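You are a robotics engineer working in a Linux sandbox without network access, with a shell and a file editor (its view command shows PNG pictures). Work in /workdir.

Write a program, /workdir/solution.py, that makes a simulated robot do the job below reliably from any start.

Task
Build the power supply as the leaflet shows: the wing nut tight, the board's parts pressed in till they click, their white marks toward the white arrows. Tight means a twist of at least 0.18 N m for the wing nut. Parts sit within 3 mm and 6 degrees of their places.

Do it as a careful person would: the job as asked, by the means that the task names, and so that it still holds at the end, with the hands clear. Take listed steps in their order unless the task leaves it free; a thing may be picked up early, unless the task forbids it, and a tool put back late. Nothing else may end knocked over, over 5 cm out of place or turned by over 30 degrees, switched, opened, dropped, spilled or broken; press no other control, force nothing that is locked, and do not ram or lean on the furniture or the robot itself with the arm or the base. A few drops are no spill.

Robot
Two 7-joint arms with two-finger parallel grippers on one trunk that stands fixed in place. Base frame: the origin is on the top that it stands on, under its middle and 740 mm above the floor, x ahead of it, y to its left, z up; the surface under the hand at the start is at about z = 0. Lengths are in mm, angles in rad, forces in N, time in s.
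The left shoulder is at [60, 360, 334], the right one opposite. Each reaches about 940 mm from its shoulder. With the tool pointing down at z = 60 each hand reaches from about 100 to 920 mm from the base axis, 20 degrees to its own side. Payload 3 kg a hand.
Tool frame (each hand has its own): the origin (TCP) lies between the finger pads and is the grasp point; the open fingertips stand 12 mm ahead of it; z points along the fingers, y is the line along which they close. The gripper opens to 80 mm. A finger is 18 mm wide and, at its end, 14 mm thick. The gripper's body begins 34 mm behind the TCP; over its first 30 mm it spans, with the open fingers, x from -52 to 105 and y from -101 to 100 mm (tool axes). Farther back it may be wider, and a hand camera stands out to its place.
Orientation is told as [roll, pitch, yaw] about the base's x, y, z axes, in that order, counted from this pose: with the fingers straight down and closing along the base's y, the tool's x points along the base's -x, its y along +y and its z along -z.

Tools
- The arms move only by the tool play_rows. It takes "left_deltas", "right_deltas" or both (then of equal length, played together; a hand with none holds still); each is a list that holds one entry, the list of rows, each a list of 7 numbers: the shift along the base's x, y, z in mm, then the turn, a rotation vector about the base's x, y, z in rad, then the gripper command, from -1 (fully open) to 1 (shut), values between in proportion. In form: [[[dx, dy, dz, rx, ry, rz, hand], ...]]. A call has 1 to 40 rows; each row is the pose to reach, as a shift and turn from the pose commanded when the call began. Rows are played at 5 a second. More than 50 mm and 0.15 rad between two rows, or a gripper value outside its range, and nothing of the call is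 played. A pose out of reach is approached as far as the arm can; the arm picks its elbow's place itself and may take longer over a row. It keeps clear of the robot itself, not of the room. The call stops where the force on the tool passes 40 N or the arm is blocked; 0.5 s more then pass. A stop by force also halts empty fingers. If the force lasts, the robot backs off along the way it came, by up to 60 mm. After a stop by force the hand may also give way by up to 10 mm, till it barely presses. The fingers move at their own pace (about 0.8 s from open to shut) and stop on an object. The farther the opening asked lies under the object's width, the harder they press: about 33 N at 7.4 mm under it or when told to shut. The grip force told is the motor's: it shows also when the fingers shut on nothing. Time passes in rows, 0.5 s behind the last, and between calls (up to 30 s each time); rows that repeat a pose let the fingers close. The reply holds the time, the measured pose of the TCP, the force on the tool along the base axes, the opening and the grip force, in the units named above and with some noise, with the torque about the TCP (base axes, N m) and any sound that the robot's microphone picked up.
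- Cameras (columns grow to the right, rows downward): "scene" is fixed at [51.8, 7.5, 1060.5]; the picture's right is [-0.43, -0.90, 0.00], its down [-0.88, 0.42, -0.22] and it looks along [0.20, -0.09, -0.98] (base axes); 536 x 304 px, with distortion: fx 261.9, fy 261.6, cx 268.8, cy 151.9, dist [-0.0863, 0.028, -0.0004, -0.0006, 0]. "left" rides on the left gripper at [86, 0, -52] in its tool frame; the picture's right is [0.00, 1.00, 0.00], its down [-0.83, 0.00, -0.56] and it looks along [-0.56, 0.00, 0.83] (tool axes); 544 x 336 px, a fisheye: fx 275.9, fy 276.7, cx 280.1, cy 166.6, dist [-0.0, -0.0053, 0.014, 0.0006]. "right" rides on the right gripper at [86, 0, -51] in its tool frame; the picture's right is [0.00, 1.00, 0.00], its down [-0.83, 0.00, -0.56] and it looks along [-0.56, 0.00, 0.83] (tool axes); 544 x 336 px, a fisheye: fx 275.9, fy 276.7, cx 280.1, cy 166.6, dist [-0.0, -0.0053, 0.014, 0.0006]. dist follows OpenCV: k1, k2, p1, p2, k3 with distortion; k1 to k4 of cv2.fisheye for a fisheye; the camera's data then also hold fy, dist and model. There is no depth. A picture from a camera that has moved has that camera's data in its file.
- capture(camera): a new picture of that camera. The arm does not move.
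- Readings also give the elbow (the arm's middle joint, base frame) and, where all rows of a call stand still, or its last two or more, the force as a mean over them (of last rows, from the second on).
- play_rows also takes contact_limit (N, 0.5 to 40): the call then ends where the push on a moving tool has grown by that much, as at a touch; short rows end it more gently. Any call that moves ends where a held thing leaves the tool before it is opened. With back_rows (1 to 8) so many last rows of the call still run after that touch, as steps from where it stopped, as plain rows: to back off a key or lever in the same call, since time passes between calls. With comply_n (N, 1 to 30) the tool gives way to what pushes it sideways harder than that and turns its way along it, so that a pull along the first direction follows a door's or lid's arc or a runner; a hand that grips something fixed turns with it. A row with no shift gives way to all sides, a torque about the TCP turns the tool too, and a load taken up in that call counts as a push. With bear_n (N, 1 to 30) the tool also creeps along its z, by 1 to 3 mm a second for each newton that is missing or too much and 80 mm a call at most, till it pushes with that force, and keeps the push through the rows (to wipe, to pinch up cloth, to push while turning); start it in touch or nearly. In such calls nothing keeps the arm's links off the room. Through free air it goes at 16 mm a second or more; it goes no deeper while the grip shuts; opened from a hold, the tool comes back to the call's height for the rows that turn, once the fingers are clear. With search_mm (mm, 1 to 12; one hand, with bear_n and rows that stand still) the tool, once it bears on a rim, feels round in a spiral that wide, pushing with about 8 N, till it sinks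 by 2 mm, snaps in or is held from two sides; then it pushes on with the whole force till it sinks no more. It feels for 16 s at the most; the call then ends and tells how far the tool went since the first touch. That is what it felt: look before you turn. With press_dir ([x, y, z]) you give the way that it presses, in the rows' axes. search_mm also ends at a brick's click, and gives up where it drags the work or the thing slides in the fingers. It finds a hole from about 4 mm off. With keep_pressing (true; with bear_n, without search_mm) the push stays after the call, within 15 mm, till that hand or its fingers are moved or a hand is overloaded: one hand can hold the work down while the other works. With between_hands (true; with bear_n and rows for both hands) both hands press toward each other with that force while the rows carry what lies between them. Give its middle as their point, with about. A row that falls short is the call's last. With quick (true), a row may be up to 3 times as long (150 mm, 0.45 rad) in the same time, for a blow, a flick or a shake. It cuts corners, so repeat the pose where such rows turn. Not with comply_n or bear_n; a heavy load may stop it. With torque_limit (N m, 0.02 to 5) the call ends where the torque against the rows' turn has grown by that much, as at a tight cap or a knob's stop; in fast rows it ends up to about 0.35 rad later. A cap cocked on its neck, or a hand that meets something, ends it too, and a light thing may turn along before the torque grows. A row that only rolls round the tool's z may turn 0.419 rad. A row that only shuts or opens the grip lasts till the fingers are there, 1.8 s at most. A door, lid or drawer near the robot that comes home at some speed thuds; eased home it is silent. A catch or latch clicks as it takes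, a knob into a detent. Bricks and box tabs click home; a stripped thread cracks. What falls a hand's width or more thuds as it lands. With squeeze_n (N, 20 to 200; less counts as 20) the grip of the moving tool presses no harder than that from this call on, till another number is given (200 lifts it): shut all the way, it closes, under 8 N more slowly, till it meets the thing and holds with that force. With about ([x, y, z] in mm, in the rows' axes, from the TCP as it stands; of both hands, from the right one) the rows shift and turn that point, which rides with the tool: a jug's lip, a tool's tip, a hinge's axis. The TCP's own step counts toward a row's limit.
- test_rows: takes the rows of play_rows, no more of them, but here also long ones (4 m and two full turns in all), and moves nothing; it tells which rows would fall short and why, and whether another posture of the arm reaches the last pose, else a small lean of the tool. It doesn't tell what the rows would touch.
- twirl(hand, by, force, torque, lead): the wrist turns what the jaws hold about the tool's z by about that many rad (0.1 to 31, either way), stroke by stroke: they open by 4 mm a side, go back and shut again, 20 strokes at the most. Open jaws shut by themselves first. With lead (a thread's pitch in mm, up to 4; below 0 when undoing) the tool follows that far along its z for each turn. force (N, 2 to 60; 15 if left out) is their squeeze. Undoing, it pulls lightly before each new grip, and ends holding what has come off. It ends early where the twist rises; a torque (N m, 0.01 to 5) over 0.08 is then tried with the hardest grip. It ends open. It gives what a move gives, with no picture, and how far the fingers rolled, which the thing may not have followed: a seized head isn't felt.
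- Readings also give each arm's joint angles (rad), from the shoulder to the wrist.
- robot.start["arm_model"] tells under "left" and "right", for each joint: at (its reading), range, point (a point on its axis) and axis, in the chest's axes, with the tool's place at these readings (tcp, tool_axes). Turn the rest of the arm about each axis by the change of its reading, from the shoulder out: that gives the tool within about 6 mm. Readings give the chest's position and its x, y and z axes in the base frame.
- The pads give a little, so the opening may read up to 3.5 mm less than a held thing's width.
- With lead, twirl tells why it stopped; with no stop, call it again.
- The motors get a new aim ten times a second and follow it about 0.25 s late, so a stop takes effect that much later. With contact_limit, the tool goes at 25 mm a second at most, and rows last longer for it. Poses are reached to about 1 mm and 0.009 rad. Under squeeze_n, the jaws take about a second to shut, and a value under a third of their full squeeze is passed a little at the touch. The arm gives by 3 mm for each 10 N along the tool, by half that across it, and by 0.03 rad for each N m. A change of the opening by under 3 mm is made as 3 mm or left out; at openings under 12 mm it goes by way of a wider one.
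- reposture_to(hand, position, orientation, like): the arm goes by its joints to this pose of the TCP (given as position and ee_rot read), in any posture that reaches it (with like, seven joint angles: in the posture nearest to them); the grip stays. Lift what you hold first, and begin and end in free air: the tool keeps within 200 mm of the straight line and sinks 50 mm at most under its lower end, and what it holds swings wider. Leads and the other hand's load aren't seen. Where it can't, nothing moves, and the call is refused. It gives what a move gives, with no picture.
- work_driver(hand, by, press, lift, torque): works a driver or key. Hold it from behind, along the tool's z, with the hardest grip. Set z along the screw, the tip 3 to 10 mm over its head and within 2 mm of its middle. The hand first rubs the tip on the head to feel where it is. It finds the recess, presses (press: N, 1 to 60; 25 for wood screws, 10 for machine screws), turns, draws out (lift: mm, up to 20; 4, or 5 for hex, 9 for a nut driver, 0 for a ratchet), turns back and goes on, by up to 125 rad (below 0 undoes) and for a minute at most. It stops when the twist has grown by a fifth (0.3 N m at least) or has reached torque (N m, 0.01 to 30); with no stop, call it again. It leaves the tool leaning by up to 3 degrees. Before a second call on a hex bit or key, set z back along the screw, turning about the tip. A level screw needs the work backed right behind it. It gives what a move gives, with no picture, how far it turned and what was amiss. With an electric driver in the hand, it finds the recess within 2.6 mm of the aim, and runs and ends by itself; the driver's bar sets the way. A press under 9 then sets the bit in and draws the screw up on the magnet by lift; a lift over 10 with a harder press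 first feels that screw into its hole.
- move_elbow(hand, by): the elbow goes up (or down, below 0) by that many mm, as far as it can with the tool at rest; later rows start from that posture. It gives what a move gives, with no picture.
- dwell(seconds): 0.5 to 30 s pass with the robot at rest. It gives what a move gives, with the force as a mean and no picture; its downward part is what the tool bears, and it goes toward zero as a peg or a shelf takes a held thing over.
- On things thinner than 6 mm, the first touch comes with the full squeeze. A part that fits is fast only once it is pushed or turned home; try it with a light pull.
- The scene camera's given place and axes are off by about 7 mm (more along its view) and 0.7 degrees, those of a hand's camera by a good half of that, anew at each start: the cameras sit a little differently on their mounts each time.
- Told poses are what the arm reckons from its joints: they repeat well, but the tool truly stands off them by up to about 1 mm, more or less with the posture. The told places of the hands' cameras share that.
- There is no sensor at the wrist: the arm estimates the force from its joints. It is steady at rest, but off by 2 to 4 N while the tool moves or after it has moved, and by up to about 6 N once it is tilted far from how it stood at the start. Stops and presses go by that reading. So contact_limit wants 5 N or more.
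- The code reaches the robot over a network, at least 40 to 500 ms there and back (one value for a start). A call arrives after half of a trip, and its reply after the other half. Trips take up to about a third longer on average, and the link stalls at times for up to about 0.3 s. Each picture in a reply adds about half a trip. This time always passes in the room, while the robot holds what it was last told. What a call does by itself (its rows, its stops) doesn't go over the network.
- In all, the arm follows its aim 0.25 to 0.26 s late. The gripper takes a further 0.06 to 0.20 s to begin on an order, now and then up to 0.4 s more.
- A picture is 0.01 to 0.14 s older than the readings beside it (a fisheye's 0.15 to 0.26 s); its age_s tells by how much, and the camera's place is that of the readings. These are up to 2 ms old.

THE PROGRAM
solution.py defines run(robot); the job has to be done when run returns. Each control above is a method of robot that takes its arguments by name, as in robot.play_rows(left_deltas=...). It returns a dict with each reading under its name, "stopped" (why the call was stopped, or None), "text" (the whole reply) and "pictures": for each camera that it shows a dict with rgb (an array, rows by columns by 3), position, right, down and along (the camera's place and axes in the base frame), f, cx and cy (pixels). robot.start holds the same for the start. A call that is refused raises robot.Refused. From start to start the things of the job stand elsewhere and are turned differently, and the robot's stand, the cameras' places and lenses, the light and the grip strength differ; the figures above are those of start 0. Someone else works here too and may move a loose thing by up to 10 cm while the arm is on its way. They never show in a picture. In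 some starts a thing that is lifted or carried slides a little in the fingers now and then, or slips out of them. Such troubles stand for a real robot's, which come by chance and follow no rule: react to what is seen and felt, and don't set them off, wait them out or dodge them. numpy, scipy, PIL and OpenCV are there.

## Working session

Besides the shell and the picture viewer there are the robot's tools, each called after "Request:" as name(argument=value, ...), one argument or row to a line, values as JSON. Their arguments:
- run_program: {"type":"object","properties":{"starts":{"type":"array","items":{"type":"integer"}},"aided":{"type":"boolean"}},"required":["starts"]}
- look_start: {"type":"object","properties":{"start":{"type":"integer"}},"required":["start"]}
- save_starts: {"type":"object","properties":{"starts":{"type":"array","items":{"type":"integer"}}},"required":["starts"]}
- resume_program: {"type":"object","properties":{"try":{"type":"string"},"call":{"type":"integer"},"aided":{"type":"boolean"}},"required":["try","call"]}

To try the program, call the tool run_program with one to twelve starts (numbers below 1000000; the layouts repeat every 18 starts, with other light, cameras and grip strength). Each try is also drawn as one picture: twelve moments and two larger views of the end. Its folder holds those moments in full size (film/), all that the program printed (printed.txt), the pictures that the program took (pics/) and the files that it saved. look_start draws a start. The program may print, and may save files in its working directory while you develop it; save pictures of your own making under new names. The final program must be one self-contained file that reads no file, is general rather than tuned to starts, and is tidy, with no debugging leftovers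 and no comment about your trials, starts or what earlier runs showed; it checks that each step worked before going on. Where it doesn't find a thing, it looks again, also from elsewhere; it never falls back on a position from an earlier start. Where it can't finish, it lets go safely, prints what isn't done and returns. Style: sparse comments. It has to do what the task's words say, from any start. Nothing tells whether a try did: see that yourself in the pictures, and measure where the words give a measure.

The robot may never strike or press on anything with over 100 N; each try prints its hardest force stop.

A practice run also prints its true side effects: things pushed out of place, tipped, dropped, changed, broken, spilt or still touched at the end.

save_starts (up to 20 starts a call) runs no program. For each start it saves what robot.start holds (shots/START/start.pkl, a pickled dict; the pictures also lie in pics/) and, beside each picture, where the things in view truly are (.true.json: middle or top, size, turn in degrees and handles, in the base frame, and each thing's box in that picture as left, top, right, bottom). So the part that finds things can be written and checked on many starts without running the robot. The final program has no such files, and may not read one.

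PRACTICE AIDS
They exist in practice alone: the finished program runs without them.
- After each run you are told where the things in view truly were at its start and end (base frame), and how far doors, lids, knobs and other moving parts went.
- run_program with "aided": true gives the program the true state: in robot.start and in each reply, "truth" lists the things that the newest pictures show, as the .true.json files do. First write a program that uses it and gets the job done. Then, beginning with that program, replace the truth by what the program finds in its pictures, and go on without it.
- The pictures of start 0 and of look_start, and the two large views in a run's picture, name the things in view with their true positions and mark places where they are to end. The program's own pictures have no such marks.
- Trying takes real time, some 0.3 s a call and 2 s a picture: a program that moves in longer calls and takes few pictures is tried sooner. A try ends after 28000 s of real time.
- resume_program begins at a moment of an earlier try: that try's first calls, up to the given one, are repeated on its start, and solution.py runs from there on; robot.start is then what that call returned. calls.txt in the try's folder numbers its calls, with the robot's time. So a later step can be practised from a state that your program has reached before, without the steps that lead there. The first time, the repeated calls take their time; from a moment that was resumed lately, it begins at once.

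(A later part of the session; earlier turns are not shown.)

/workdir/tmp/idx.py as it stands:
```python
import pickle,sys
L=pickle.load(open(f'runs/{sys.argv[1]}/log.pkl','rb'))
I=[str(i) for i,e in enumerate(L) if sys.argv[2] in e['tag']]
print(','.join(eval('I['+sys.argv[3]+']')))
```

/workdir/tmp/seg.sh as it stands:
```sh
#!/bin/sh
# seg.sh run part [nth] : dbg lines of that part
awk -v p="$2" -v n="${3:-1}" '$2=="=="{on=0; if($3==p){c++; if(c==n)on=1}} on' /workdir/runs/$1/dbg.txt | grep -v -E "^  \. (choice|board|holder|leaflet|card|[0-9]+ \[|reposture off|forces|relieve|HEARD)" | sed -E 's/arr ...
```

```bash
cd /workdir && for r in 029_start27 029_start19; do tmp/seg.sh $r nut 1 170 | grep -v "reposture off\|choice\|stroke\|locate\|refused" | head -42; done
```

```text
== nut 91 447.1
inspect nut 1 0.7 1.6 [236.1 271.6 6.8] 89.9 (([0.1, -0.3, -0.1]), -85.0, 90)
plan plan_moving left (2, 180, 130) [-8.8 2.3 -2.4 ] 1.3 25
close_in 26 0.8 1.4 [-0. 0.2 -0.0 0.2 -0.0 -0.0] (([0.2 , -0.5, -0.1]), -85.0, 90)
close_in 0 0.7 1.5 [-0.1 0.3 -0.2 0.4 -0.2 0.1] (([0.4, -0.6, 0.0]), -85.0, 90)
close_in None 0.7 1.4 [-0.1 0.3 -0.2 0.5 -0.2 0.1] (([0.4 , -0.6, -0.0]), -85.0, 90)
grip 8.8 12 [-0.6 -0.2 1.5 -0.1 -0.1 0.2] 43.2
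load 8.8 0.4 0.7 DOUBT [-0.0 -0.5 -0.6] 1.7 [0.0 -1.1 -0.9] 5.0 (([1.4, -0.4, 0.0]), -85.0, 91)
TROUBLE it has slid in the jaws
SLIPPED ['stopped (left hand): the held thing left the tool; the commanded pose is now the measured one'] [330. 39.5 180.4]
TROUBLE it slipped out of the jaws
new spot [300. 9. 8.] 0.6
inspect nut 2 0.7 0.8 [300.4 11.3 7.1] 88.9 (([-0.5, -0.6, 0.1]), -2.0, 89)
inspect nut 2 0.7 0.8 [300.4 11.1 7.3] 89.3 (([-0.5, -0.8, 0.3]), -2.0, 89)
plan plan_moving left (1, 11, 90) [11.2 2.1 8.5 ] 5.1 47.2
close_in 26 0.7 1.4 [0.2 -0.0 -0.4 0.3 0.0 0.1] (([-0.7 , -1.3, 0.5]), -2.0, 89)
close_in 0 0.7 1.6 [-0.9 0.0 -1.2 0.6 0.0 0.4] (([-0.2, -2.0, -0.5]), -2.0, 89)
close_in None 0.8 1.4 [0.0 0.2 -0.3 0.6 -0.1 0.6] (([-0.3, -1.1, 0.4]), -2.0, 89)
grip 22.1 34.2 [1.4 -0.9 1.7 -0.1 0.1 -0.0] 42.8
TROUBLE the jaws did not close on it as they should
inspect nut 2 0.7 0.7 [297.0 11.8 7. ] 89.5 (([0.0, -0.1, 0. ]), 2.0, 90)
plan plan_moving left (2, 180, -60) [9.9 -2.7 -2.4 ] 1.9 25
close_in 26 0.8 0.3 [-0.2 0.0 0.0 -0.4 -0.2 0.0] (([0.1 , -0.0, -0.2]), 2.0, 90)
close_in 0 0.8 1.4 [-0.7 -0. 0.0 -0.9 -0.1 0.3] (([0.2 , -0.0, -0.6]), 2.0, 90)
close_in None 0.7 1.2 [0.3 0.2 0.0 -0.2 0.2 0.2] (([0.1, -0.1, 0.3]), 2.0, 90)
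grip 8.8 12 [-0.4 -0.9 0.7 0.6 0.0 -0.3] 43.3
load 8.8 0.2 0.6 DOUBT [-0.0 -0.4 -0.6] 2.3 [3.3 -1.0 -3.0] 5.6 (([0.4, -1.7, 1.2]), 3.0, 91)
TROUBLE it has slid in the jaws
examine 2 0.7 [0.1 1.7 -0.0] [-0.9 -1.4 -0.3] (([-0.6, -0.8, 0.8]), 91.0, 91)
lay [-1. -0. -0.] 0
inspect nut 2 0.7 1.4 [460.5 360.3 6.4] 90.1 (([0.5, -0.6, -0.5]), 135.0, 90)
plan plan_standing left (1, -11, 70) [8.7 -1.7 5.7] 3.0 47.2
close_in 26 0.7 1.5 [0.0 0.1 -0.0 0.2 -0.1 -0.1] (([0.4, -0.5, -0.5]), 135.0, 90)
close_in 0 0.8 1.1 [0.8 0. 0.8 0.1 -0.1 0.0] (([-0.1, -1.1, 0.2]), 135.0, 90)
close_in None 0.8 1.0 [0.7 0.0 0.8 0.5 -0.5 -0.1] (([-0.1, -1.1, 0.1]), 135.0, 90)
grip 32.5 34.2 [-0.4 0.3 -0.2 -0.3 -0.2 -0.6 ] 43.6
load 32.5 0.7 0.7 [0.0 0.0 -0.5] 1.3 [1.3 0.1 -1.3] 1.2 (([-1.2, -0.6, 0.3]), 136.0, 90)
lay [-0. -0. -1.] 18
inspect nut 2 0.8 0.9 [481.4 281.7 8.3] 1.5 (([0.4, -0.2, -0.6]), 148.0, 0)
plan plan_fitting left (0, 270, 0) [0. 0. 5.1] 2.4 26.4
close_in 26 0.8 0.8 [0.0 -0.1 -0. -0.0 0.1 0.0] (([0.5, -0.2, -0.6]), 148.0, 0)
close_in 0 0.7 0.7 [0.1 -0.1 0.0 0.0 0.1 -0.5] (([0.6, -0.1, -0.5]), 148.0, 0)
== nut 111 460.9
inspect nut 2 0.7 0.6 [606.9 293.0 7.0] 90.0 (([-0.0, 1.0, 0.0]), 82.0, 90)
plan plan_moving left (2, 180, 130) [-8.8 2.3 -2.4 ] 1.3 25
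close_in 26 0.8 1.2 [0.0 -0.1 -0.0 0.4 -0.0 -0.0] (([-0.0, 0.9 , 0.0]), 82.0, 90)
close_in 0 0.8 1.5 [0.0 -0.0 -0.2 0.5 -0.1 -0.0] (([-0.2, 0.9, 0.0]), 82.0, 90)
close_in None 0.8 1.6 [0.5 0.2 -0.2 -0.0 0.0 0.1] (([-0.2, 1.3, -0.4]), 82.0, 90)
grip 8.7 12 [-1.4 -0.2 1.7 0.0 -0.3 -0.8] 32.1
load 8.7 0.4 0.8 [-0.0 -0.4 -0.9] 1.4 [1.0 -1.2 -1.5] 3.8 (([-0.4, 1.3, -0.0]), 82.0, 91)
lay [1. 0. 0.] 0
inspect nut 2 0.8 1.5 [480.5 378.3 6.8] 89.8 (([-0.4, 0.3, -0.1]), 45.0, 90)
plan plan_standing left (1, 169, 70) [-8.7 1.7 5.7] 3.0 47.2
close_in 26 0.7 1.5 [0.1 0.9 -0.2 0.3 -0.1 -0.0] (([0.0, 1.1, -0.0]), 45.0, 90)
close_in 0 0.7 1.2 [-0.1 0.8 -0.0 0.3 -0.0 -0.0] (([0.0, 0.8, 0.1]), 45.0, 90)
close_in None 0.6 1.0 [-0.5 0.8 0.6 0.3 0.0 -0.1 ] (([0.4, 0.3, 0.5]), 45.0, 90)
grip 32.7 34.2 [0.9 0.4 -0.6 -0.1 0.0 -0.0] 32.1
load 32.7 0.8 0.8 [-0.0 0. -0.6] 1.8 [0.0 0. -0.6] 2.0 (([0.8, 0.2, 1.0]), 46.0, 90)
lay [-0. -0. -1.] 18
inspect nut 2 0.8 1.0 [462.7 320.3 7.2] 0.0 (([-0.2, 1.3, -1.7]), -77.0, 0)
plan plan_fitting left (0, 270, 0) [0. 0. 5.6] 2.6 26.4
close_in 26 0.8 0.7 [-0.3 -0.2 0.0 0.1 0.0 0.0] (([0.0, 1.7, -1.6]), -77.0, 0)
close_in 0 0.7 0.7 [-0.1 -0.2 0.0 0.2 -0.3 -0.9] (([-0.1, 1.6, -1.6]), -77.0, 0)
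close_in None 0.6 0.7 [-0.0 0.0 0.6 0.4 -0.2 -0.7] (([-0.1, 1.3, -1.0]), -77.0, 0)
grip 12.9 13.4 [0.5 -0.2 -0.6 0.0 -0.1 -0.0] 32.2
load 12.9 0.7 0.7 [-0.0 0.0 -0.5 ] 0.1 [-0.0 0.0 -0.5 ] 0.2 (([-0.1, 0.5, -0.2]), -77.0, 0)
load 12.9 0.8 0.8 [0.0 -0.2 0.0] 0.3 [-1.4 -0.3 1.1] 0.4 (([1.0, 0.6, -0.4]), -120.0, 1)
load 12.9 0.8 0.8 [-0. -0.0 0.0] 0.1 [-0.1 -0. 0.1] 0.2 (([1.1, 1.0, -0.2]), -120.0, 1)
touch 5.7 [-0.3 -0.0] [-0.3 0.8 2.3] ["stopped in row 5 (left hand): the force on the tool changed by as much as was asked; the commanded pose now lies on the row's line,
twist 67.9 [0.2, 0.3, 0.4] 12.5 []
twist 103.1 [0.6, 0.7, 0.6] 13.3 []
```

```bash
cd /workdir && cat src/20_shape.py src/25_models.py; grep -l "SLIPPED" runs/029*/dbg.txt; for r in 029_start26 029_start32; do tmp/seg.sh $r seat 1 190 | grep -v "reposture off\|choice\|stroke\|refused" | head -32; done
```

```text
# ---------------------------------------------------------------- shapes

# Colour under the bench's usual light, spread of its hue, spread of its brightness (both as logarithms).
PAINTS = {
    "mat": ((90, 115, 135), 0.07, 0.45), "pcb": ((28, 112, 45), 0.35, 0.45), "trace": ((55, 160, 85), 0.35, 0.45),
    "white": ((205, 200, 185), 0.08, 0.45), "black": ((22, 21, 20), 0.10, 0.65), "hole": ((8, 8, 8), 0.15, 0.60),
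    "steel": ((140, 133, 120), 0.09, 0.60), "brass": ((125, 88, 28), 0.24, 0.65), "green": ((42, 110, 45), 0.20, 0.60),
    "orange": ((190, 95, 25), 0.26, 0.60), "blue": ((28, 48, 105), 0.20, 0.50), "red": ((70, 16, 14), 0.25, 0.55),
    "copper": ((130, 50, 15), 0.25, 0.55), "yellow": ((120, 94, 24), 0.22, 0.45), "grey": ((140, 137, 130), 0.06, 0.40),
    "other": ((110, 110, 110), 0.60, 0.90),
}
METALS = ("steel", "brass", "copper")
PAINT = {name: index for index, name in enumerate(PAINTS)}
COLOURS, HUE_SPREAD, SHADE_SPREAD = (np.array(column, float) for column in zip(*PAINTS.values()))
SHADE_UNKNOWN = np.isin(np.arange(len(PAINTS)), [PAINT["steel"], PAINT["other"]])


def circle(x, y, radius, corners=24):
    angles = (np.arange(corners) + 0.5) * 2 * np.pi / corners
    radius = radius * (1 + (np.pi / corners) ** 2 / 3)
    return np.c_[x + radius * np.cos(angles), y + radius * np.sin(angles)]


def rectangle(x, y, dx, dy):
    return np.array([[-1, -1], [1, -1], [1, 1], [-1, 1]]) * (dx / 2, dy / 2) + (x, y)


class Shape:
    """Painted convex prisms. Their edges are kept as short pieces, with the faces that meet there."""

    def __init__(self, piece=4.0):
        self.piece = piece
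        self.planes, self.starts, self.paints = np.zeros((0, 4)), [], []
        self.ends, self.faces, self.smooth = np.zeros((0, 2, 3)), np.zeros((0, 2, 3)), np.zeros(0, bool)
        self.corners, self.balls = np.zeros((0, 3)), np.zeros((0, 4))

    def prism(self, outline, low, high, paint, frame=np.eye(4), taper=1.0):
        outline = np.asarray(outline, float)
        after = np.roll(outline, -1, 0)
        if np.sum(outline[:, 0] * after[:, 1] - outline[:, 1] * after[:, 0]) < 0:
            return self.prism(outline[::-1], low, high, paint, frame, taper)
        count, axis = len(outline), frame[:3, 2]
        tapered = outline.mean(0) + taper * (outline - outline.mean(0))
        bottom, top = (carry(frame, np.c_[rim, np.full(count, z)]) for rim, z in ((outline, low), (tapered, high)))
        sides = unit(np.cross(np.roll(top, -1, 0) - top, top - bottom))
        normals, corners = np.vstack([sides, axis, -axis]), np.vstack([bottom, top])
        reach = np.sum(normals * np.vstack([top, top[0], bottom[0]]), 1)
        self.starts.append(len(self.planes))
        self.paints.append(PAINT[paint])
        self.planes = np.vstack([self.planes, np.c_[normals, reach]])
        self.corners = np.vstack([self.corners, corners])
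        middle = corners.mean(0)
        self.balls = np.vstack([self.balls, np.r_[middle, np.linalg.norm(corners - middle, axis=1).max()]])
        edges = [(top[i - 1], top[i], sides[i - 1], axis, False) for i in range(count)]
        if high - low > 0.5:
            edges += [(bottom[i - 1], bottom[i], sides[i - 1], -axis, False) for i in range(count)]
            edges += [(bottom[i], top[i], sides[i - 1], sides[i], count > 10) for i in range(count)]
        ends, faces, smooth = [], [], []
        for first, last, face, other_face, rounded in edges:
            stops = np.linspace(first, last, 2 + max(int(np.linalg.norm(last - first) / self.piece - 0.37), 0))
            ends += list(zip(stops[:-1], stops[1:]))
            faces += [(face, other_face)] * (len(stops) - 1)
            smooth += [rounded] * (len(stops) - 1)
        self.ends, self.faces = np.vstack([self.ends, ends]), np.vstack([self.faces, faces])
        self.smooth = np.r_[self.smooth, smooth]
        return self

    def box(self, x, y, dx, dy, low, high, paint="other", frame=np.eye(4)):
        return self.prism(rectangle(x, y, dx, dy), low, high, paint, frame)

    def rod(self, x, y, diameter, low, high, paint="other", frame=np.eye(4), taper=1.0):
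        return self.prism(circle(x, y, diameter / 2, 24 if diameter > 9 else 12), low, high, paint, frame, taper)

    def mark(self, outline, level, paint, frame=np.eye(4)):
        return self.prism(outline, level - 0.05, level + 0.05, paint, frame)

    def distance(self, place, points):
        """How far the points are from the shape at that place, at least."""
        heights = carry(inverse(place), points) @ self.planes[:, :3].T - self.planes[:, 3]
        return np.maximum.reduceat(heights, self.starts, -1).min(-1)

    def cast(self, place, rays):
        """Depth, paint and normal where unit rays from the origin meet the shape at that place."""
        normals = (self.planes[:, :3] @ place[:3, :3].T).astype(np.float32)
        reach = (self.planes[:, 3] + normals @ place[:3, 3]).astype(np.float32)
        rays, centres = rays.astype(np.float32), carry(place, self.balls[:, :3])
        passing = (centres @ rays.T) ** 2 > (np.sum(centres ** 2, 1) - self.balls[:, 3] ** 2)[:, None]
        depth, paint, face = np.full(len(rays), np.inf), np.zeros(len(rays), int), np.zeros(len(rays), int)
        for first, last, colour, near in zip(self.starts, self.starts[1:] + [None], self.paints, passing):
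            index = np.flatnonzero(near)
            if not len(index):
                continue
            slope = normals[first:last] @ rays[index].T + np.float32(1e-12)
            crossing = reach[first:last, None] / slope
            entering = np.where(slope < 0, crossing, -np.inf)
            entry = entering.max(0)
            hit = (entry > 0) & (entry < np.where(slope > 0, crossing, np.inf).min(0)) & (entry < depth[index])
            index = index[hit]
            depth[index], paint[index], face[index] = entry[hit], colour, first + entering[:, hit].argmax(0)
        return depth, paint, normals[face]


def cast(things, rays, background="other"):
    depth, paint = np.full(len(rays), np.inf), np.full(len(rays), PAINT[background])
    normal, owner = np.zeros((len(rays), 3)), np.full(len(rays), -1)
    for index, (shape, place) in enumerate(things):
        hit, hit_paint, hit_normal = shape.cast(place, rays)
        nearer = hit < depth
        depth[nearer], paint[nearer], normal[nearer] = hit[nearer], hit_paint[nearer], hit_normal[nearer]
        owner[nearer] = index
    return depth, paint, normal, owner


# ---------------------------------------------------------------- the hand, the board and its parts

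SIDE = turn("z", 90) @ turn("x", 90)            # outlines in (y, z), drawn out along x
FRONT = turn("x", 90)                           # outlines in (x, z), drawn out along -y

FINGER = (Shape(5).box(0, 7, 18, 14, -6, 12).box(0, 21, 21, 12, -36, -24)
          .prism([(5, -6), (14, -5), (27, -24), (15, -24)], -10, 10, "other", SIDE))
PAD_SEEN = Shape(1e3).box(0, 7, 18, 14, -6, 10.5).box(0, 21, 21, 12, -36, -24).prism(
    [(5, -6), (14, -5), (27, -24), (15, -24)], -10, 10, "other", SIDE)
PALM_SEEN = Shape(1e3).box(0, 0, 44, 204, -100, -34)
PALM = (Shape(9).prism([(-17, -102), (17, -102), (22, -50), (22, 50), (17, 102), (-17, 102), (-22, 50), (-22, -50)], -48, -34, "other")
        .prism([(-19, -103), (19, -103), (31, -30), (31, 30), (19, 103), (-19, 103), (-31, 30), (-31, -30)], -104, -48, "other")
        .box(-38, 0, 28, 32, -79, -42).box(50, 0, 70, 24, -82, -58).rod(0, 0, 110, -200, -104)
        .box(0, 0, 25, 25, -12.5, 12.5, "other", shift(88, 0, -51) @ turn("y", -34)))


def hand_shapes(opening, tool=np.eye(4), finger=FINGER):
    half = shift(y=opening / 2)
    return [(finger, tool @ half), (finger, tool @ turn("z", 180) @ half), (PALM, tool)]


# The board's frame lies on the bench under the chassis' middle; the white arrows are on the sockets' -x side.
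PCB_TOP = 15.9
SOCKETS = {"stud": (0, 112), "C1": (36, 33.8), "C2": (36, -18.25), "card": (36, -70.3), "sink": (36, -124.3),
           "fuse": (-36.1, 33.8), "relay": (-36.1, -18.25), "knob": (-36.1, -70.3), "plug": (-36.1, -124.3)}


def board_shape():
    at = {name: shift(*spot) for name, spot in SOCKETS.items()}
    board = Shape(6).box(0, 0, 150, 320, 0, 7.35, "steel").box(0, -47.15, 135.7, 213.9, 14.3, PCB_TOP, "pcb")
    board.mark(rectangle(-57.3, 112.45, 20.5, 56.7), 7.35, "white").rod(0, 112, 5, 7, 58.8, "steel")
    for name, away in (("C1", 20.85), ("C2", 20.85), ("card", 11.8), ("relay", 20.85), ("knob", 18.85), ("plug", 13.85)):
        board.mark([(3.6 - away, 0), (-3.6 - away, 4.8), (-3.6 - away, -4.8)], PCB_TOP, "white", at[name])
    for name in ("C1", "C2"):
        board.rod(0, 0, 32.4, PCB_TOP, 26.3, "white", at[name]).mark(circle(0, 0, 12.5), 26.3, "other", at[name])
    board.box(0, 0, 10.7, 45.6, PCB_TOP, 27.7, "black", at["card"]).mark(rectangle(0, 0, 2, 36.4), 27.7, "hole", at["card"])
    board.box(-0.6, 0, 3, 9.8, PCB_TOP, 35.7, "black", at["sink"]).box(1.55, 0, 1.3, 9.8, PCB_TOP, 35.7, "steel", at["sink"])
    board.box(0, 0, 31.8, 31.8, PCB_TOP, 27.7, "black", at["relay"])
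    for slot in ((8.5, 0, 1.9, 6.9), (-8.1, 0, 6.9, 1.9), (0, 8.5, 6.9, 1.9), (0, -8.5, 6.9, 1.9)):
        board.mark(rectangle(*slot), 27.7, "hole", at["relay"])
    board.rod(0, 0, 19.4, PCB_TOP, 25.1, "steel", at["knob"]).rod(0, 0, 5.4, 25.1, 38.8, "steel", at["knob"])
    board.box(0, 0, 14.9, 27.9, PCB_TOP, 26.8, "green", at["plug"]).mark(rectangle(0, 0, 8.2, 20.8), 26.8, "other", at["plug"])
    for end in (-1, 1):
        board.box(0, end * 16.4, 16.5, 12, PCB_TOP, 24.45, "black", at["fuse"])
        for wall in ((7, end * 16.4, 2.5, 12), (-7, end * 16.4, 2.5, 12), (0, end * 21.1, 16.5, 2.5)):
            board.box(*wall, 24.45, 31.9, "brass", at["fuse"])
    for x, start in ((5.8, -118), (1.75, -62), (-2.3, -8), (61.8, -145)):
        board.mark(rectangle(x, (start + 55) / 2, 2.4, 55 - start), PCB_TOP, "trace")
    return board.mark(rectangle(22, -146.6, 80, 2.4), PCB_TOP, "trace")


BOARD = board_shape()
BOARD_BULK = Shape(8).box(0, 0, 150, 320, 0, 7.5).box(0, -47.15, 135.7, 213.9, 7.5, PCB_TOP).box(0, 112, 6, 6, 7, 59)
for socket, size in (("C1", (30, 30, 0, 26.3)), ("C2", (30, 30, 0, 26.3)), ("card", (11, 46, 0, 27.7)),
                     ("sink", (5, 10, 0, 35.7)), ("relay", (32, 32, 0, 27.7)), ("knob", (19, 19, 0, 25.1)),
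                     ("knob", (6, 6, 0, 38.8)), ("plug", (15, 28, 0, 26.8))):
    BOARD_BULK.box(*SOCKETS[socket], *size)
for end in (-16.5, 16.5):
    BOARD_BULK.box(0, end, 16.5, 12, 0, 32, "other", shift(*SOCKETS["fuse"]))

HOLDER = (Shape(8).box(0, 0, 52, 230, 0, 7.4, "steel").box(0, 28, 35.6, 46.5, 7.4, 21.7, "black")
          .box(0, 90, 35.7, 35.7, 7.4, 21.7, "black").mark(rectangle(0, 90, 24.4, 24.4), 21.7, "other")
          .box(0, -32, 35.6, 33.8, 7.4, 21.7, "black").mark(rectangle(0, -32, 10, 22), 21.7, "other")
          .box(0, -73.7, 21.4, 6.3, 7.4, 15.4, "black").box(0, -102.8, 21.4, 6.3, 7.4, 15.4, "black"))
HOLDER_BULK = Shape(8).box(0, 0, 52, 230, 0, 7.5).box(0, 29.5, 36, 157, 0, 22).box(0, -88, 22, 36, 0, 22)
CARD_SLOT = shift(-1.8, 28, 35.3)

# The leaflet's frame lies on the bench under the middle of its front edge.
LEAFLET_BULK = Shape(15).prism([(-2, 0), (198, 0), (143, 268), (133, 268)], -212, 212, "other", FRONT)
LEAFLET_SHADE = Shape(1e3).prism([(-6, 0), (260, 0), (143, 280), (120, 280)], -232, 232, "other", FRONT)
runs/029_start26/dbg.txt
runs/029_start27/dbg.txt
== seat 40 91.6
locate [(1.8, 0.9, 0)]
inspect seat 2 0.9 2.6 [104.8 240.5 7.9] 0.2 (([-0.1, 0.5, -0.0]), 71.0, 0)
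plan plan_moving right (0, 90, -30, -14) [14. -0.7 11.3 ] 3.2 61.4
close_in 26 0.9 1.6 [0.1 0.4 0.0 0.0 0.0 -0.3] (([-0. , 1.0, -0.0]), 71.0, 0)
close_in 0 0.7 0.9 [-0.0 0.1 0.2 0.1 -0.0 -0.2] (([-0.1, 0.7, 0.2 ]), 71.0, 0)
close_in None 0.5 0.5 [-0. -0.5 0.5 0.1 -0.1 -0.2] (([-0.1, 0.0, 0.5]), 71.0, 0)
grip 19.4 48.4 [0.6 -0.0 -0.1 -0.0 -0.1 -0.2] 36.7
load 19.4 0.8 0.8 [-0.1 0.1 0.2] 0.2 [-0.7 0.1 0.7] 0.2 (([-0.2, 0.3, 0.5]), 70.0, 0)
lay [-0. -0. -1.] 0
locate [(1.9, 0.9, 0)]
inspect seat 2 0.9 3.0 [439.9 -499.3 7.9] 0.2 (([-0.0, -0.3, -0.0]), 117.0, 0)
plan plan_fitting right (0, 90, 0) [-0. -0. 9.] 1.4 33.4
close_in 26 0.9 3.5 [-0.0 0.0 -0.0 -0.6 -0.1 -0.0] (([-0.0, -0.3, -0.0]), 117.0, 0)
close_in 0 0.8 2.0 [-0.0 -0.2 0.4 -0.3 -0.1 0.2 ] (([-0.0, -0.6, 0.3]), 117.0, 0)
close_in None 0.9 1.5 [-0.0 -0.4 0.7 -0.1 -0.1 0.0] (([-0.0, -0.8, 0.7]), 117.0, 0)
grip 19.4 20.4 [0.2 0.1 0.0 0.1 -0.0 0.0] 36.7
load 19.4 0.8 0.8 [-0.1 0.1 0.2] 0.6 [-0.9 0.0 0.8] 0.7 (([-0.4, -0.3, 0.4]), 117.0, 0)
SLIPPED ['stopped (right hand): the held thing left the tool; the commanded pose is now the measured one'] [267. 12. 118.9]
TROUBLE it slipped out of the jaws
new spot [282. 12. 28.] 0.7
new spot [252. 39. 8.] 0.1
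locate [(0.0, 0.0, 0), (0.7, 0.5, 175), (0.7, 0.4, 176), (0.7, 0.5, 174), (0.7, 0.4, 174), (0.7, 0.4, 169), (0.7, 0.4, 174), (0.7, 0.4, 174)]
locate [(0.0, 0.0, 0), (0.7, 0.5, 174), (0.6, 0.4, 161), (0.7, 0.4, 175), (0.7, 0.4, 174), (0.5, 0.3, 9), (0.7, 0.4, 163), (0.7, 0.4, 176)]
inspect seat 2 0.5 2.3 [273.4 10.7 14.9] 173.8 (([-4.5, -0.3 , -18.0]), 99.0, 19)
locate [(0.0, 0.0, 0), (0.5, 0.3, 159), (0.6, 0.3, 173), (0.5, 0.4, 147), (0.6, 0.4, 163), (0.6, 0.4, 164), (0.5, 0.3, 31), (0.4, 0.3, 141)]
locate [(0.0, 0.0, 0), (0.5, 0.3, 163), (0.6, 0.4, 166), (0.7, 0.4, 166), (0.6, 0.4, 166), (0.6, 0.4, 170), (0.5, 0.3, 41), (0.5, 0.3, 29)]
inspect seat 2 0.4 2.2 [272.3 11.2 20.5] 166.3 (([-5.6, 0.2, -12.4]), 99.0, 19)
plan plan_handover left (1, 137, 170) [-0.1 0.1 -11.4] 2.5 70.5
close_in 26 0.5 2.6 [2.2 -1.7 -1.0 -0.3 -0.9 0.4] (([-2.6, -0.0, -12.1]), 99.0, 19)
close_in 0 0.4 2.0 [0.7 -0.6 -0.6 0.0 -0.8 0.3] (([-4.5, 0.2, -12.0]), 99.0, 19)
close_in None 0.3 1.4 [1.3 -1.1 0.3 0.4 -0.9 0.8] (([-3.9, 0.1, -13.2]), 99.0, 19)
== seat 45 91.5
locate [(1.7, 0.9, 0)]
inspect seat 1 0.9 2.4 [62.8 186.6 8.0] 0.2 (([0.8, -1.3, 0.0]), 59.0, 0)
plan plan_fitting right (0, 120, 0) [0. -0. 9.] 1.4 33.4
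close_in 26 0.8 2.6 [-0.7 1.4 0.1 -0.0 0.0 0.3] (([0.1 , 0.0, 0.1]), 59.0, 0)
close_in 0 0.7 1.8 [-0.7 1.7 -0.1 0.1 -0.0 0.4] (([0.1, 0.3, -0.1]), 59.0, 0)
close_in None 0.7 1.0 [-0.4 1.2 0.5 0.1 -0.1 0.5] (([0.3, -0.0, 0.5]), 59.0, 0)
grip 19.4 20.4 [0.1 0.4 -0.8 0.3 0.0 0.1] 35.0
load 19.4 0.9 0.9 [-0.0 -0.0 -0.1] 0.5 [-0.0 -0.0 -0.1 ] 0.5 (([-0.2, -0.4 , 0.8]), 59.0, 0)
lay [-0. -0. -1.] 0
locate [(1.8, 0.9, 0)]
inspect seat 2 0.9 2.7 [520.5 -460.1 8.4 ] 0.1 (([-0.5 , -0.1, 0.4 ]), -62.0, 0)
plan plan_fitting right (0, 90, 0) [-0. -0. 9.] 1.4 33.4
close_in 26 0.9 3.6 [0.1 0.1 0.0 -0.2 -0.0 -0.0] (([-0.3, 0.0, 0.4]), -62.0, 0)
close_in 0 0.8 2.0 [0.0 0.0 0.2 -0.0 -0.0 -0.3] (([-0.4, -0.0, 0.6]), -62.0, 0)
close_in None 0.8 1.2 [-0.0 0.2 -0.0 0.2 -0.0 -0.0] (([-0.5 , 0.0, 0.3]), -62.0, 0)
grip 19.6 20.4 [-0.3 0.3 0.2 0.1 -0.1 -0.3] 34.6
load 19.6 0.8 0.8 [0.0 -0.0 -0.0] 0.2 [0.2 -0.0 -0.2] 0.2 (([0.4, -0.0, 0.4]), -63.0, 0)
load 19.6 0.8 0.8 [0.1 0.0 4.2] 1.6 [0.7 0.0 3.7] 1.7 (([0.1, 0.0, 0.4]), -149.0, 1)
load 19.6 0.8 0.8 [0.0 0. -0.0] 0.4 [0.2 0. -0.2] 0.4 (([1.0, 0.2 , 0.1]), -149.0, 0)
touch 0.8 [0.4 -0.0] [-0.5 0.7 1.8] ["stopped in row 29 (right hand): the force on the tool changed by as much as was asked; the commanded pose now lies on the row's line, as far along as "]
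fitted 0.9 0.4 0.3 [0.0 -0.4 0.0 -0.2 -0.1 0.2] (([0.5, -0.1, -0.2]), -149.0, 0)
```

```bash
cd /workdir && tmp/seg.sh 029_start26 seat 1 190 | grep -v "reposture off\|choice\|stroke\|refused" | tail -n +33 | head -50; python tmp/idx.py 029_start26 "inspect seat" :; python show.py 029_start26 $(python tmp/idx.py 029_start26 "inspect seat" 4:12) 120
```

```text
TROUBLE it has gone
locate [(0.0, 0.0, 0), (0.6, 0.4, 167), (0.5, 0.3, 168), (0.5, 0.3, 166), (0.6, 0.4, 167), (0.6, 0.4, 167), (0.5, 0.3, 29), (0.5, 0.3, 39)]
locate [(0.0, 0.0, 0), (0.5, 0.3, 166), (0.5, 0.3, 152), (0.6, 0.4, 165), (0.5, 0.4, 171), (0.6, 0.4, 163), (0.5, 0.3, 38), (0.5, 0.3, 35)]
inspect seat 2 0.4 2.1 [273.6 11.8 15.0] 167.0 (([-4.3, 0.8, -17.9]), 99.0, 19)
TROUBLE no hand gets at it
locate [(0.0, 0.0, 0), (0.5, 0.3, 163), (0.6, 0.4, 166), (0.6, 0.4, 167), (0.6, 0.4, 170), (0.6, 0.4, 168), (0.5, 0.3, 148), (0.4, 0.3, 33)]
locate [(0.0, 0.0, 0), (0.5, 0.3, 164), (0.4, 0.3, 166), (0.5, 0.3, 161), (0.5, 0.3, 163), (0.6, 0.4, 169), (0.5, 0.3, 148), (0.5, 0.4, 22)]
inspect seat 2 0.4 2.0 [273.6 10.2 14.0] 166.3 (([-4.3, -0.7, -18.9]), 99.0, 19)
TROUBLE no hand gets at it
locate [(0.0, 0.0, 0), (0.5, 0.3, 160), (0.4, 0.3, 162), (0.8, 0.5, 165), (0.4, 0.3, 162), (0.6, 0.4, 166), (0.4, 0.3, 40), (0.5, 0.3, 31)]
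locate [(0.0, 0.0, 0), (0.5, 0.3, 159), (0.5, 0.4, 149), (0.5, 0.3, 159), (0.5, 0.3, 162), (0.6, 0.4, 167), (0.5, 0.3, 33), (0.4, 0.3, 34)]
inspect seat 2 0.5 2.2 [272.8 11.6 19.8] 165.2 (([-5.1, 0.6, -13.1]), 99.0, 19)
plan plan_handover left (1, 323, -170) [-0.2 0.1 -13.4] 3.0 70.5
close_in 26 0.7 2.6 [0.9 0.6 -0.8 -0.9 -0.4 -0.5] (([-4.7, -0.4, -12.4 ]), 99.0, 19)
close_in 0 0.7 1.9 [1.3 0.2 -3.0 -1.4 -0.9 -0.7] (([-3.6, -0.4, -10.4]), 99.0, 19)
close_in None 0.6 1.5 [1.1 0.3 -2.7 -1.4 -1.4 -0.6] (([-3.8, -0.4 , -10.6]), 99.0, 19)
grip 56.5 57.5 [-0.4 0. 0.5 0.4 -0.4 0.2] 36.4
load 56.5 0.8 0.8 [-0.0 0.3 0.7] 2.1 [-0.4 0.3 1.0] 2.2 (([-4.4, -0.0, -11.6]), 99.0, 19)
handover 5.6 (0, 53, 0) [-0. -0. 9.] 1.4 [389.3 14.8 259.1]
load 56.5 0.8 0.8 [-0.0 -0.0 0.2] 0.4 [-0.1 -0.0 0.2] 0.4 (([1.0, -11.9, 1.6]), 178.0, 96)
close_in 26 0.8 3.3 [0.1 -0.3 -0.2 0.2 -0.2 0.2] (([0.7, -11.7, 1.3]), 178.0, 95)
close_in 0 0.8 2.7 [0.1 -0.1 -0.4 0.1 0.0 0.6] (([0.9 , -11.5, 1.3]), 178.0, 95)
close_in None 0.7 1.7 [0.1 -0.1 -0.6 0.2 -0.1 0.7] (([0.9, -11.3 , 1.3]), 178.0, 95)
grip 0.0 20.4 [-0.3 0.0 -0.1 0.1 -0.1 -0.0] 25.9
TROUBLE the jaws did not close on it as they should
examine 2 0.7 [0.4 0.3 0.0] [0.0 -0.0 -0.0] (([0.2, -3.7, -11.4]), -165.0, 12)
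handover 4.8 (0, 53, 0) [-0. -0. 9.] 1.4 [388.9 14.9 259.9 ]
load 56.5 0.8 0.8 [-0.0 0.1 0.2] 0.1 [-0.4 0.1 0.5] 0.0 (([1.3, -12.1, -0.1 ]), 158.0, 92)
close_in 26 0.8 3.3 [0.0 -0.4 -0.7 0.0 -0.0 -0.3] (([0.9, -11.4, 0.0]), 159.0, 92)
close_in 0 0.8 2.9 [-0.1 -0.6 0.0 0.1 0.0 -0.2] (([0.9, -12.2, 0.4]), 159.0, 92)
close_in None 0.6 1.8 [-0.1 -0.6 0.0 0.1 0.1 -0.2] (([0.9, -12.2, 0.3]), 159.0, 92)
grip 0.0 20.4 [-0.3 -0.2 0.5 -0.3 0.0 -0.0] 28.6
TROUBLE the jaws did not close on it as they should
examine 2 0.7 [-0. 1.4 -0.0] [0.6 -0.1 -0.0] (([0.2, -2.7, -11.9]), -162.0, 11)
lay [0. 0. 1.] 0
locate [(1.5, 0.8, 0)]
inspect seat 2 0.8 2.3 [424.3 259.7 8.1] 0.4 (([0.3, -0.2, 0.1]), -69.0, 0)
plan plan_fitting right (0, 90, 0) [-0. -0. 9.] 1.4 33.4
close_in 26 0.7 -0.1 [0.0 0.9 0.1 -0.1 -0.1 -0.5] (([0.3, 0.6, 0.2]), -69.0, 0)
close_in 0 0.6 -0.0 [0.0 1.2 -0.6 -0.1 -0.2 -0.3] (([0.3, 0.9, -0.5]), -69.0, 0)
close_in None 0.6 -0.1 [0.0 1.2 -0.6 -0.0 -0.2 -0.8 ] (([0.3, 0.9, -0.5]), -69.0, 0)
grip 19.5 20.4 [-0.0 0.6 0.3 0.1 -0.1 0.4] 36.4
load 19.5 0.8 0.8 [0.0 0.0 -0.3] 0.2 [0.5 0.0 -0.6] 0.2 (([-0.4, 1.0, -0.3 ]), -68.0, 0)
lay [-0. -0. -1.] 0
locate [(1.9, 0.9, 0)]
inspect seat 2 0.9 3.2 [438.3 -500.3 8.0] 0.2 (([0.3, -0.3, 0.0]), -161.0, 0)
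plan plan_fitting right (0, 90, 0) [-0. -0. 9.] 1.4 33.4
close_in 26 0.9 3.6 [-0.2 -0.0 -0.0 -0.3 -0.2 -0.0] (([0.0, -0.3, 0.0]), -161.0, 0)
close_in 0 0.8 2.0 [-0.2 -0.6 1. -0.3 -0.1 0.0] (([0.0, -0.9, 1.0]), -161.0, 0)
close_in None 0.9 1.4 [-0.0 -0.3 0.5 -0.2 0.1 0.2] (([0.2, -0.6, 0.6]), -161.0, 0)
18,19,24,25,38,39,40,41,45,46,47,48,49,50,67,68,73,74
```

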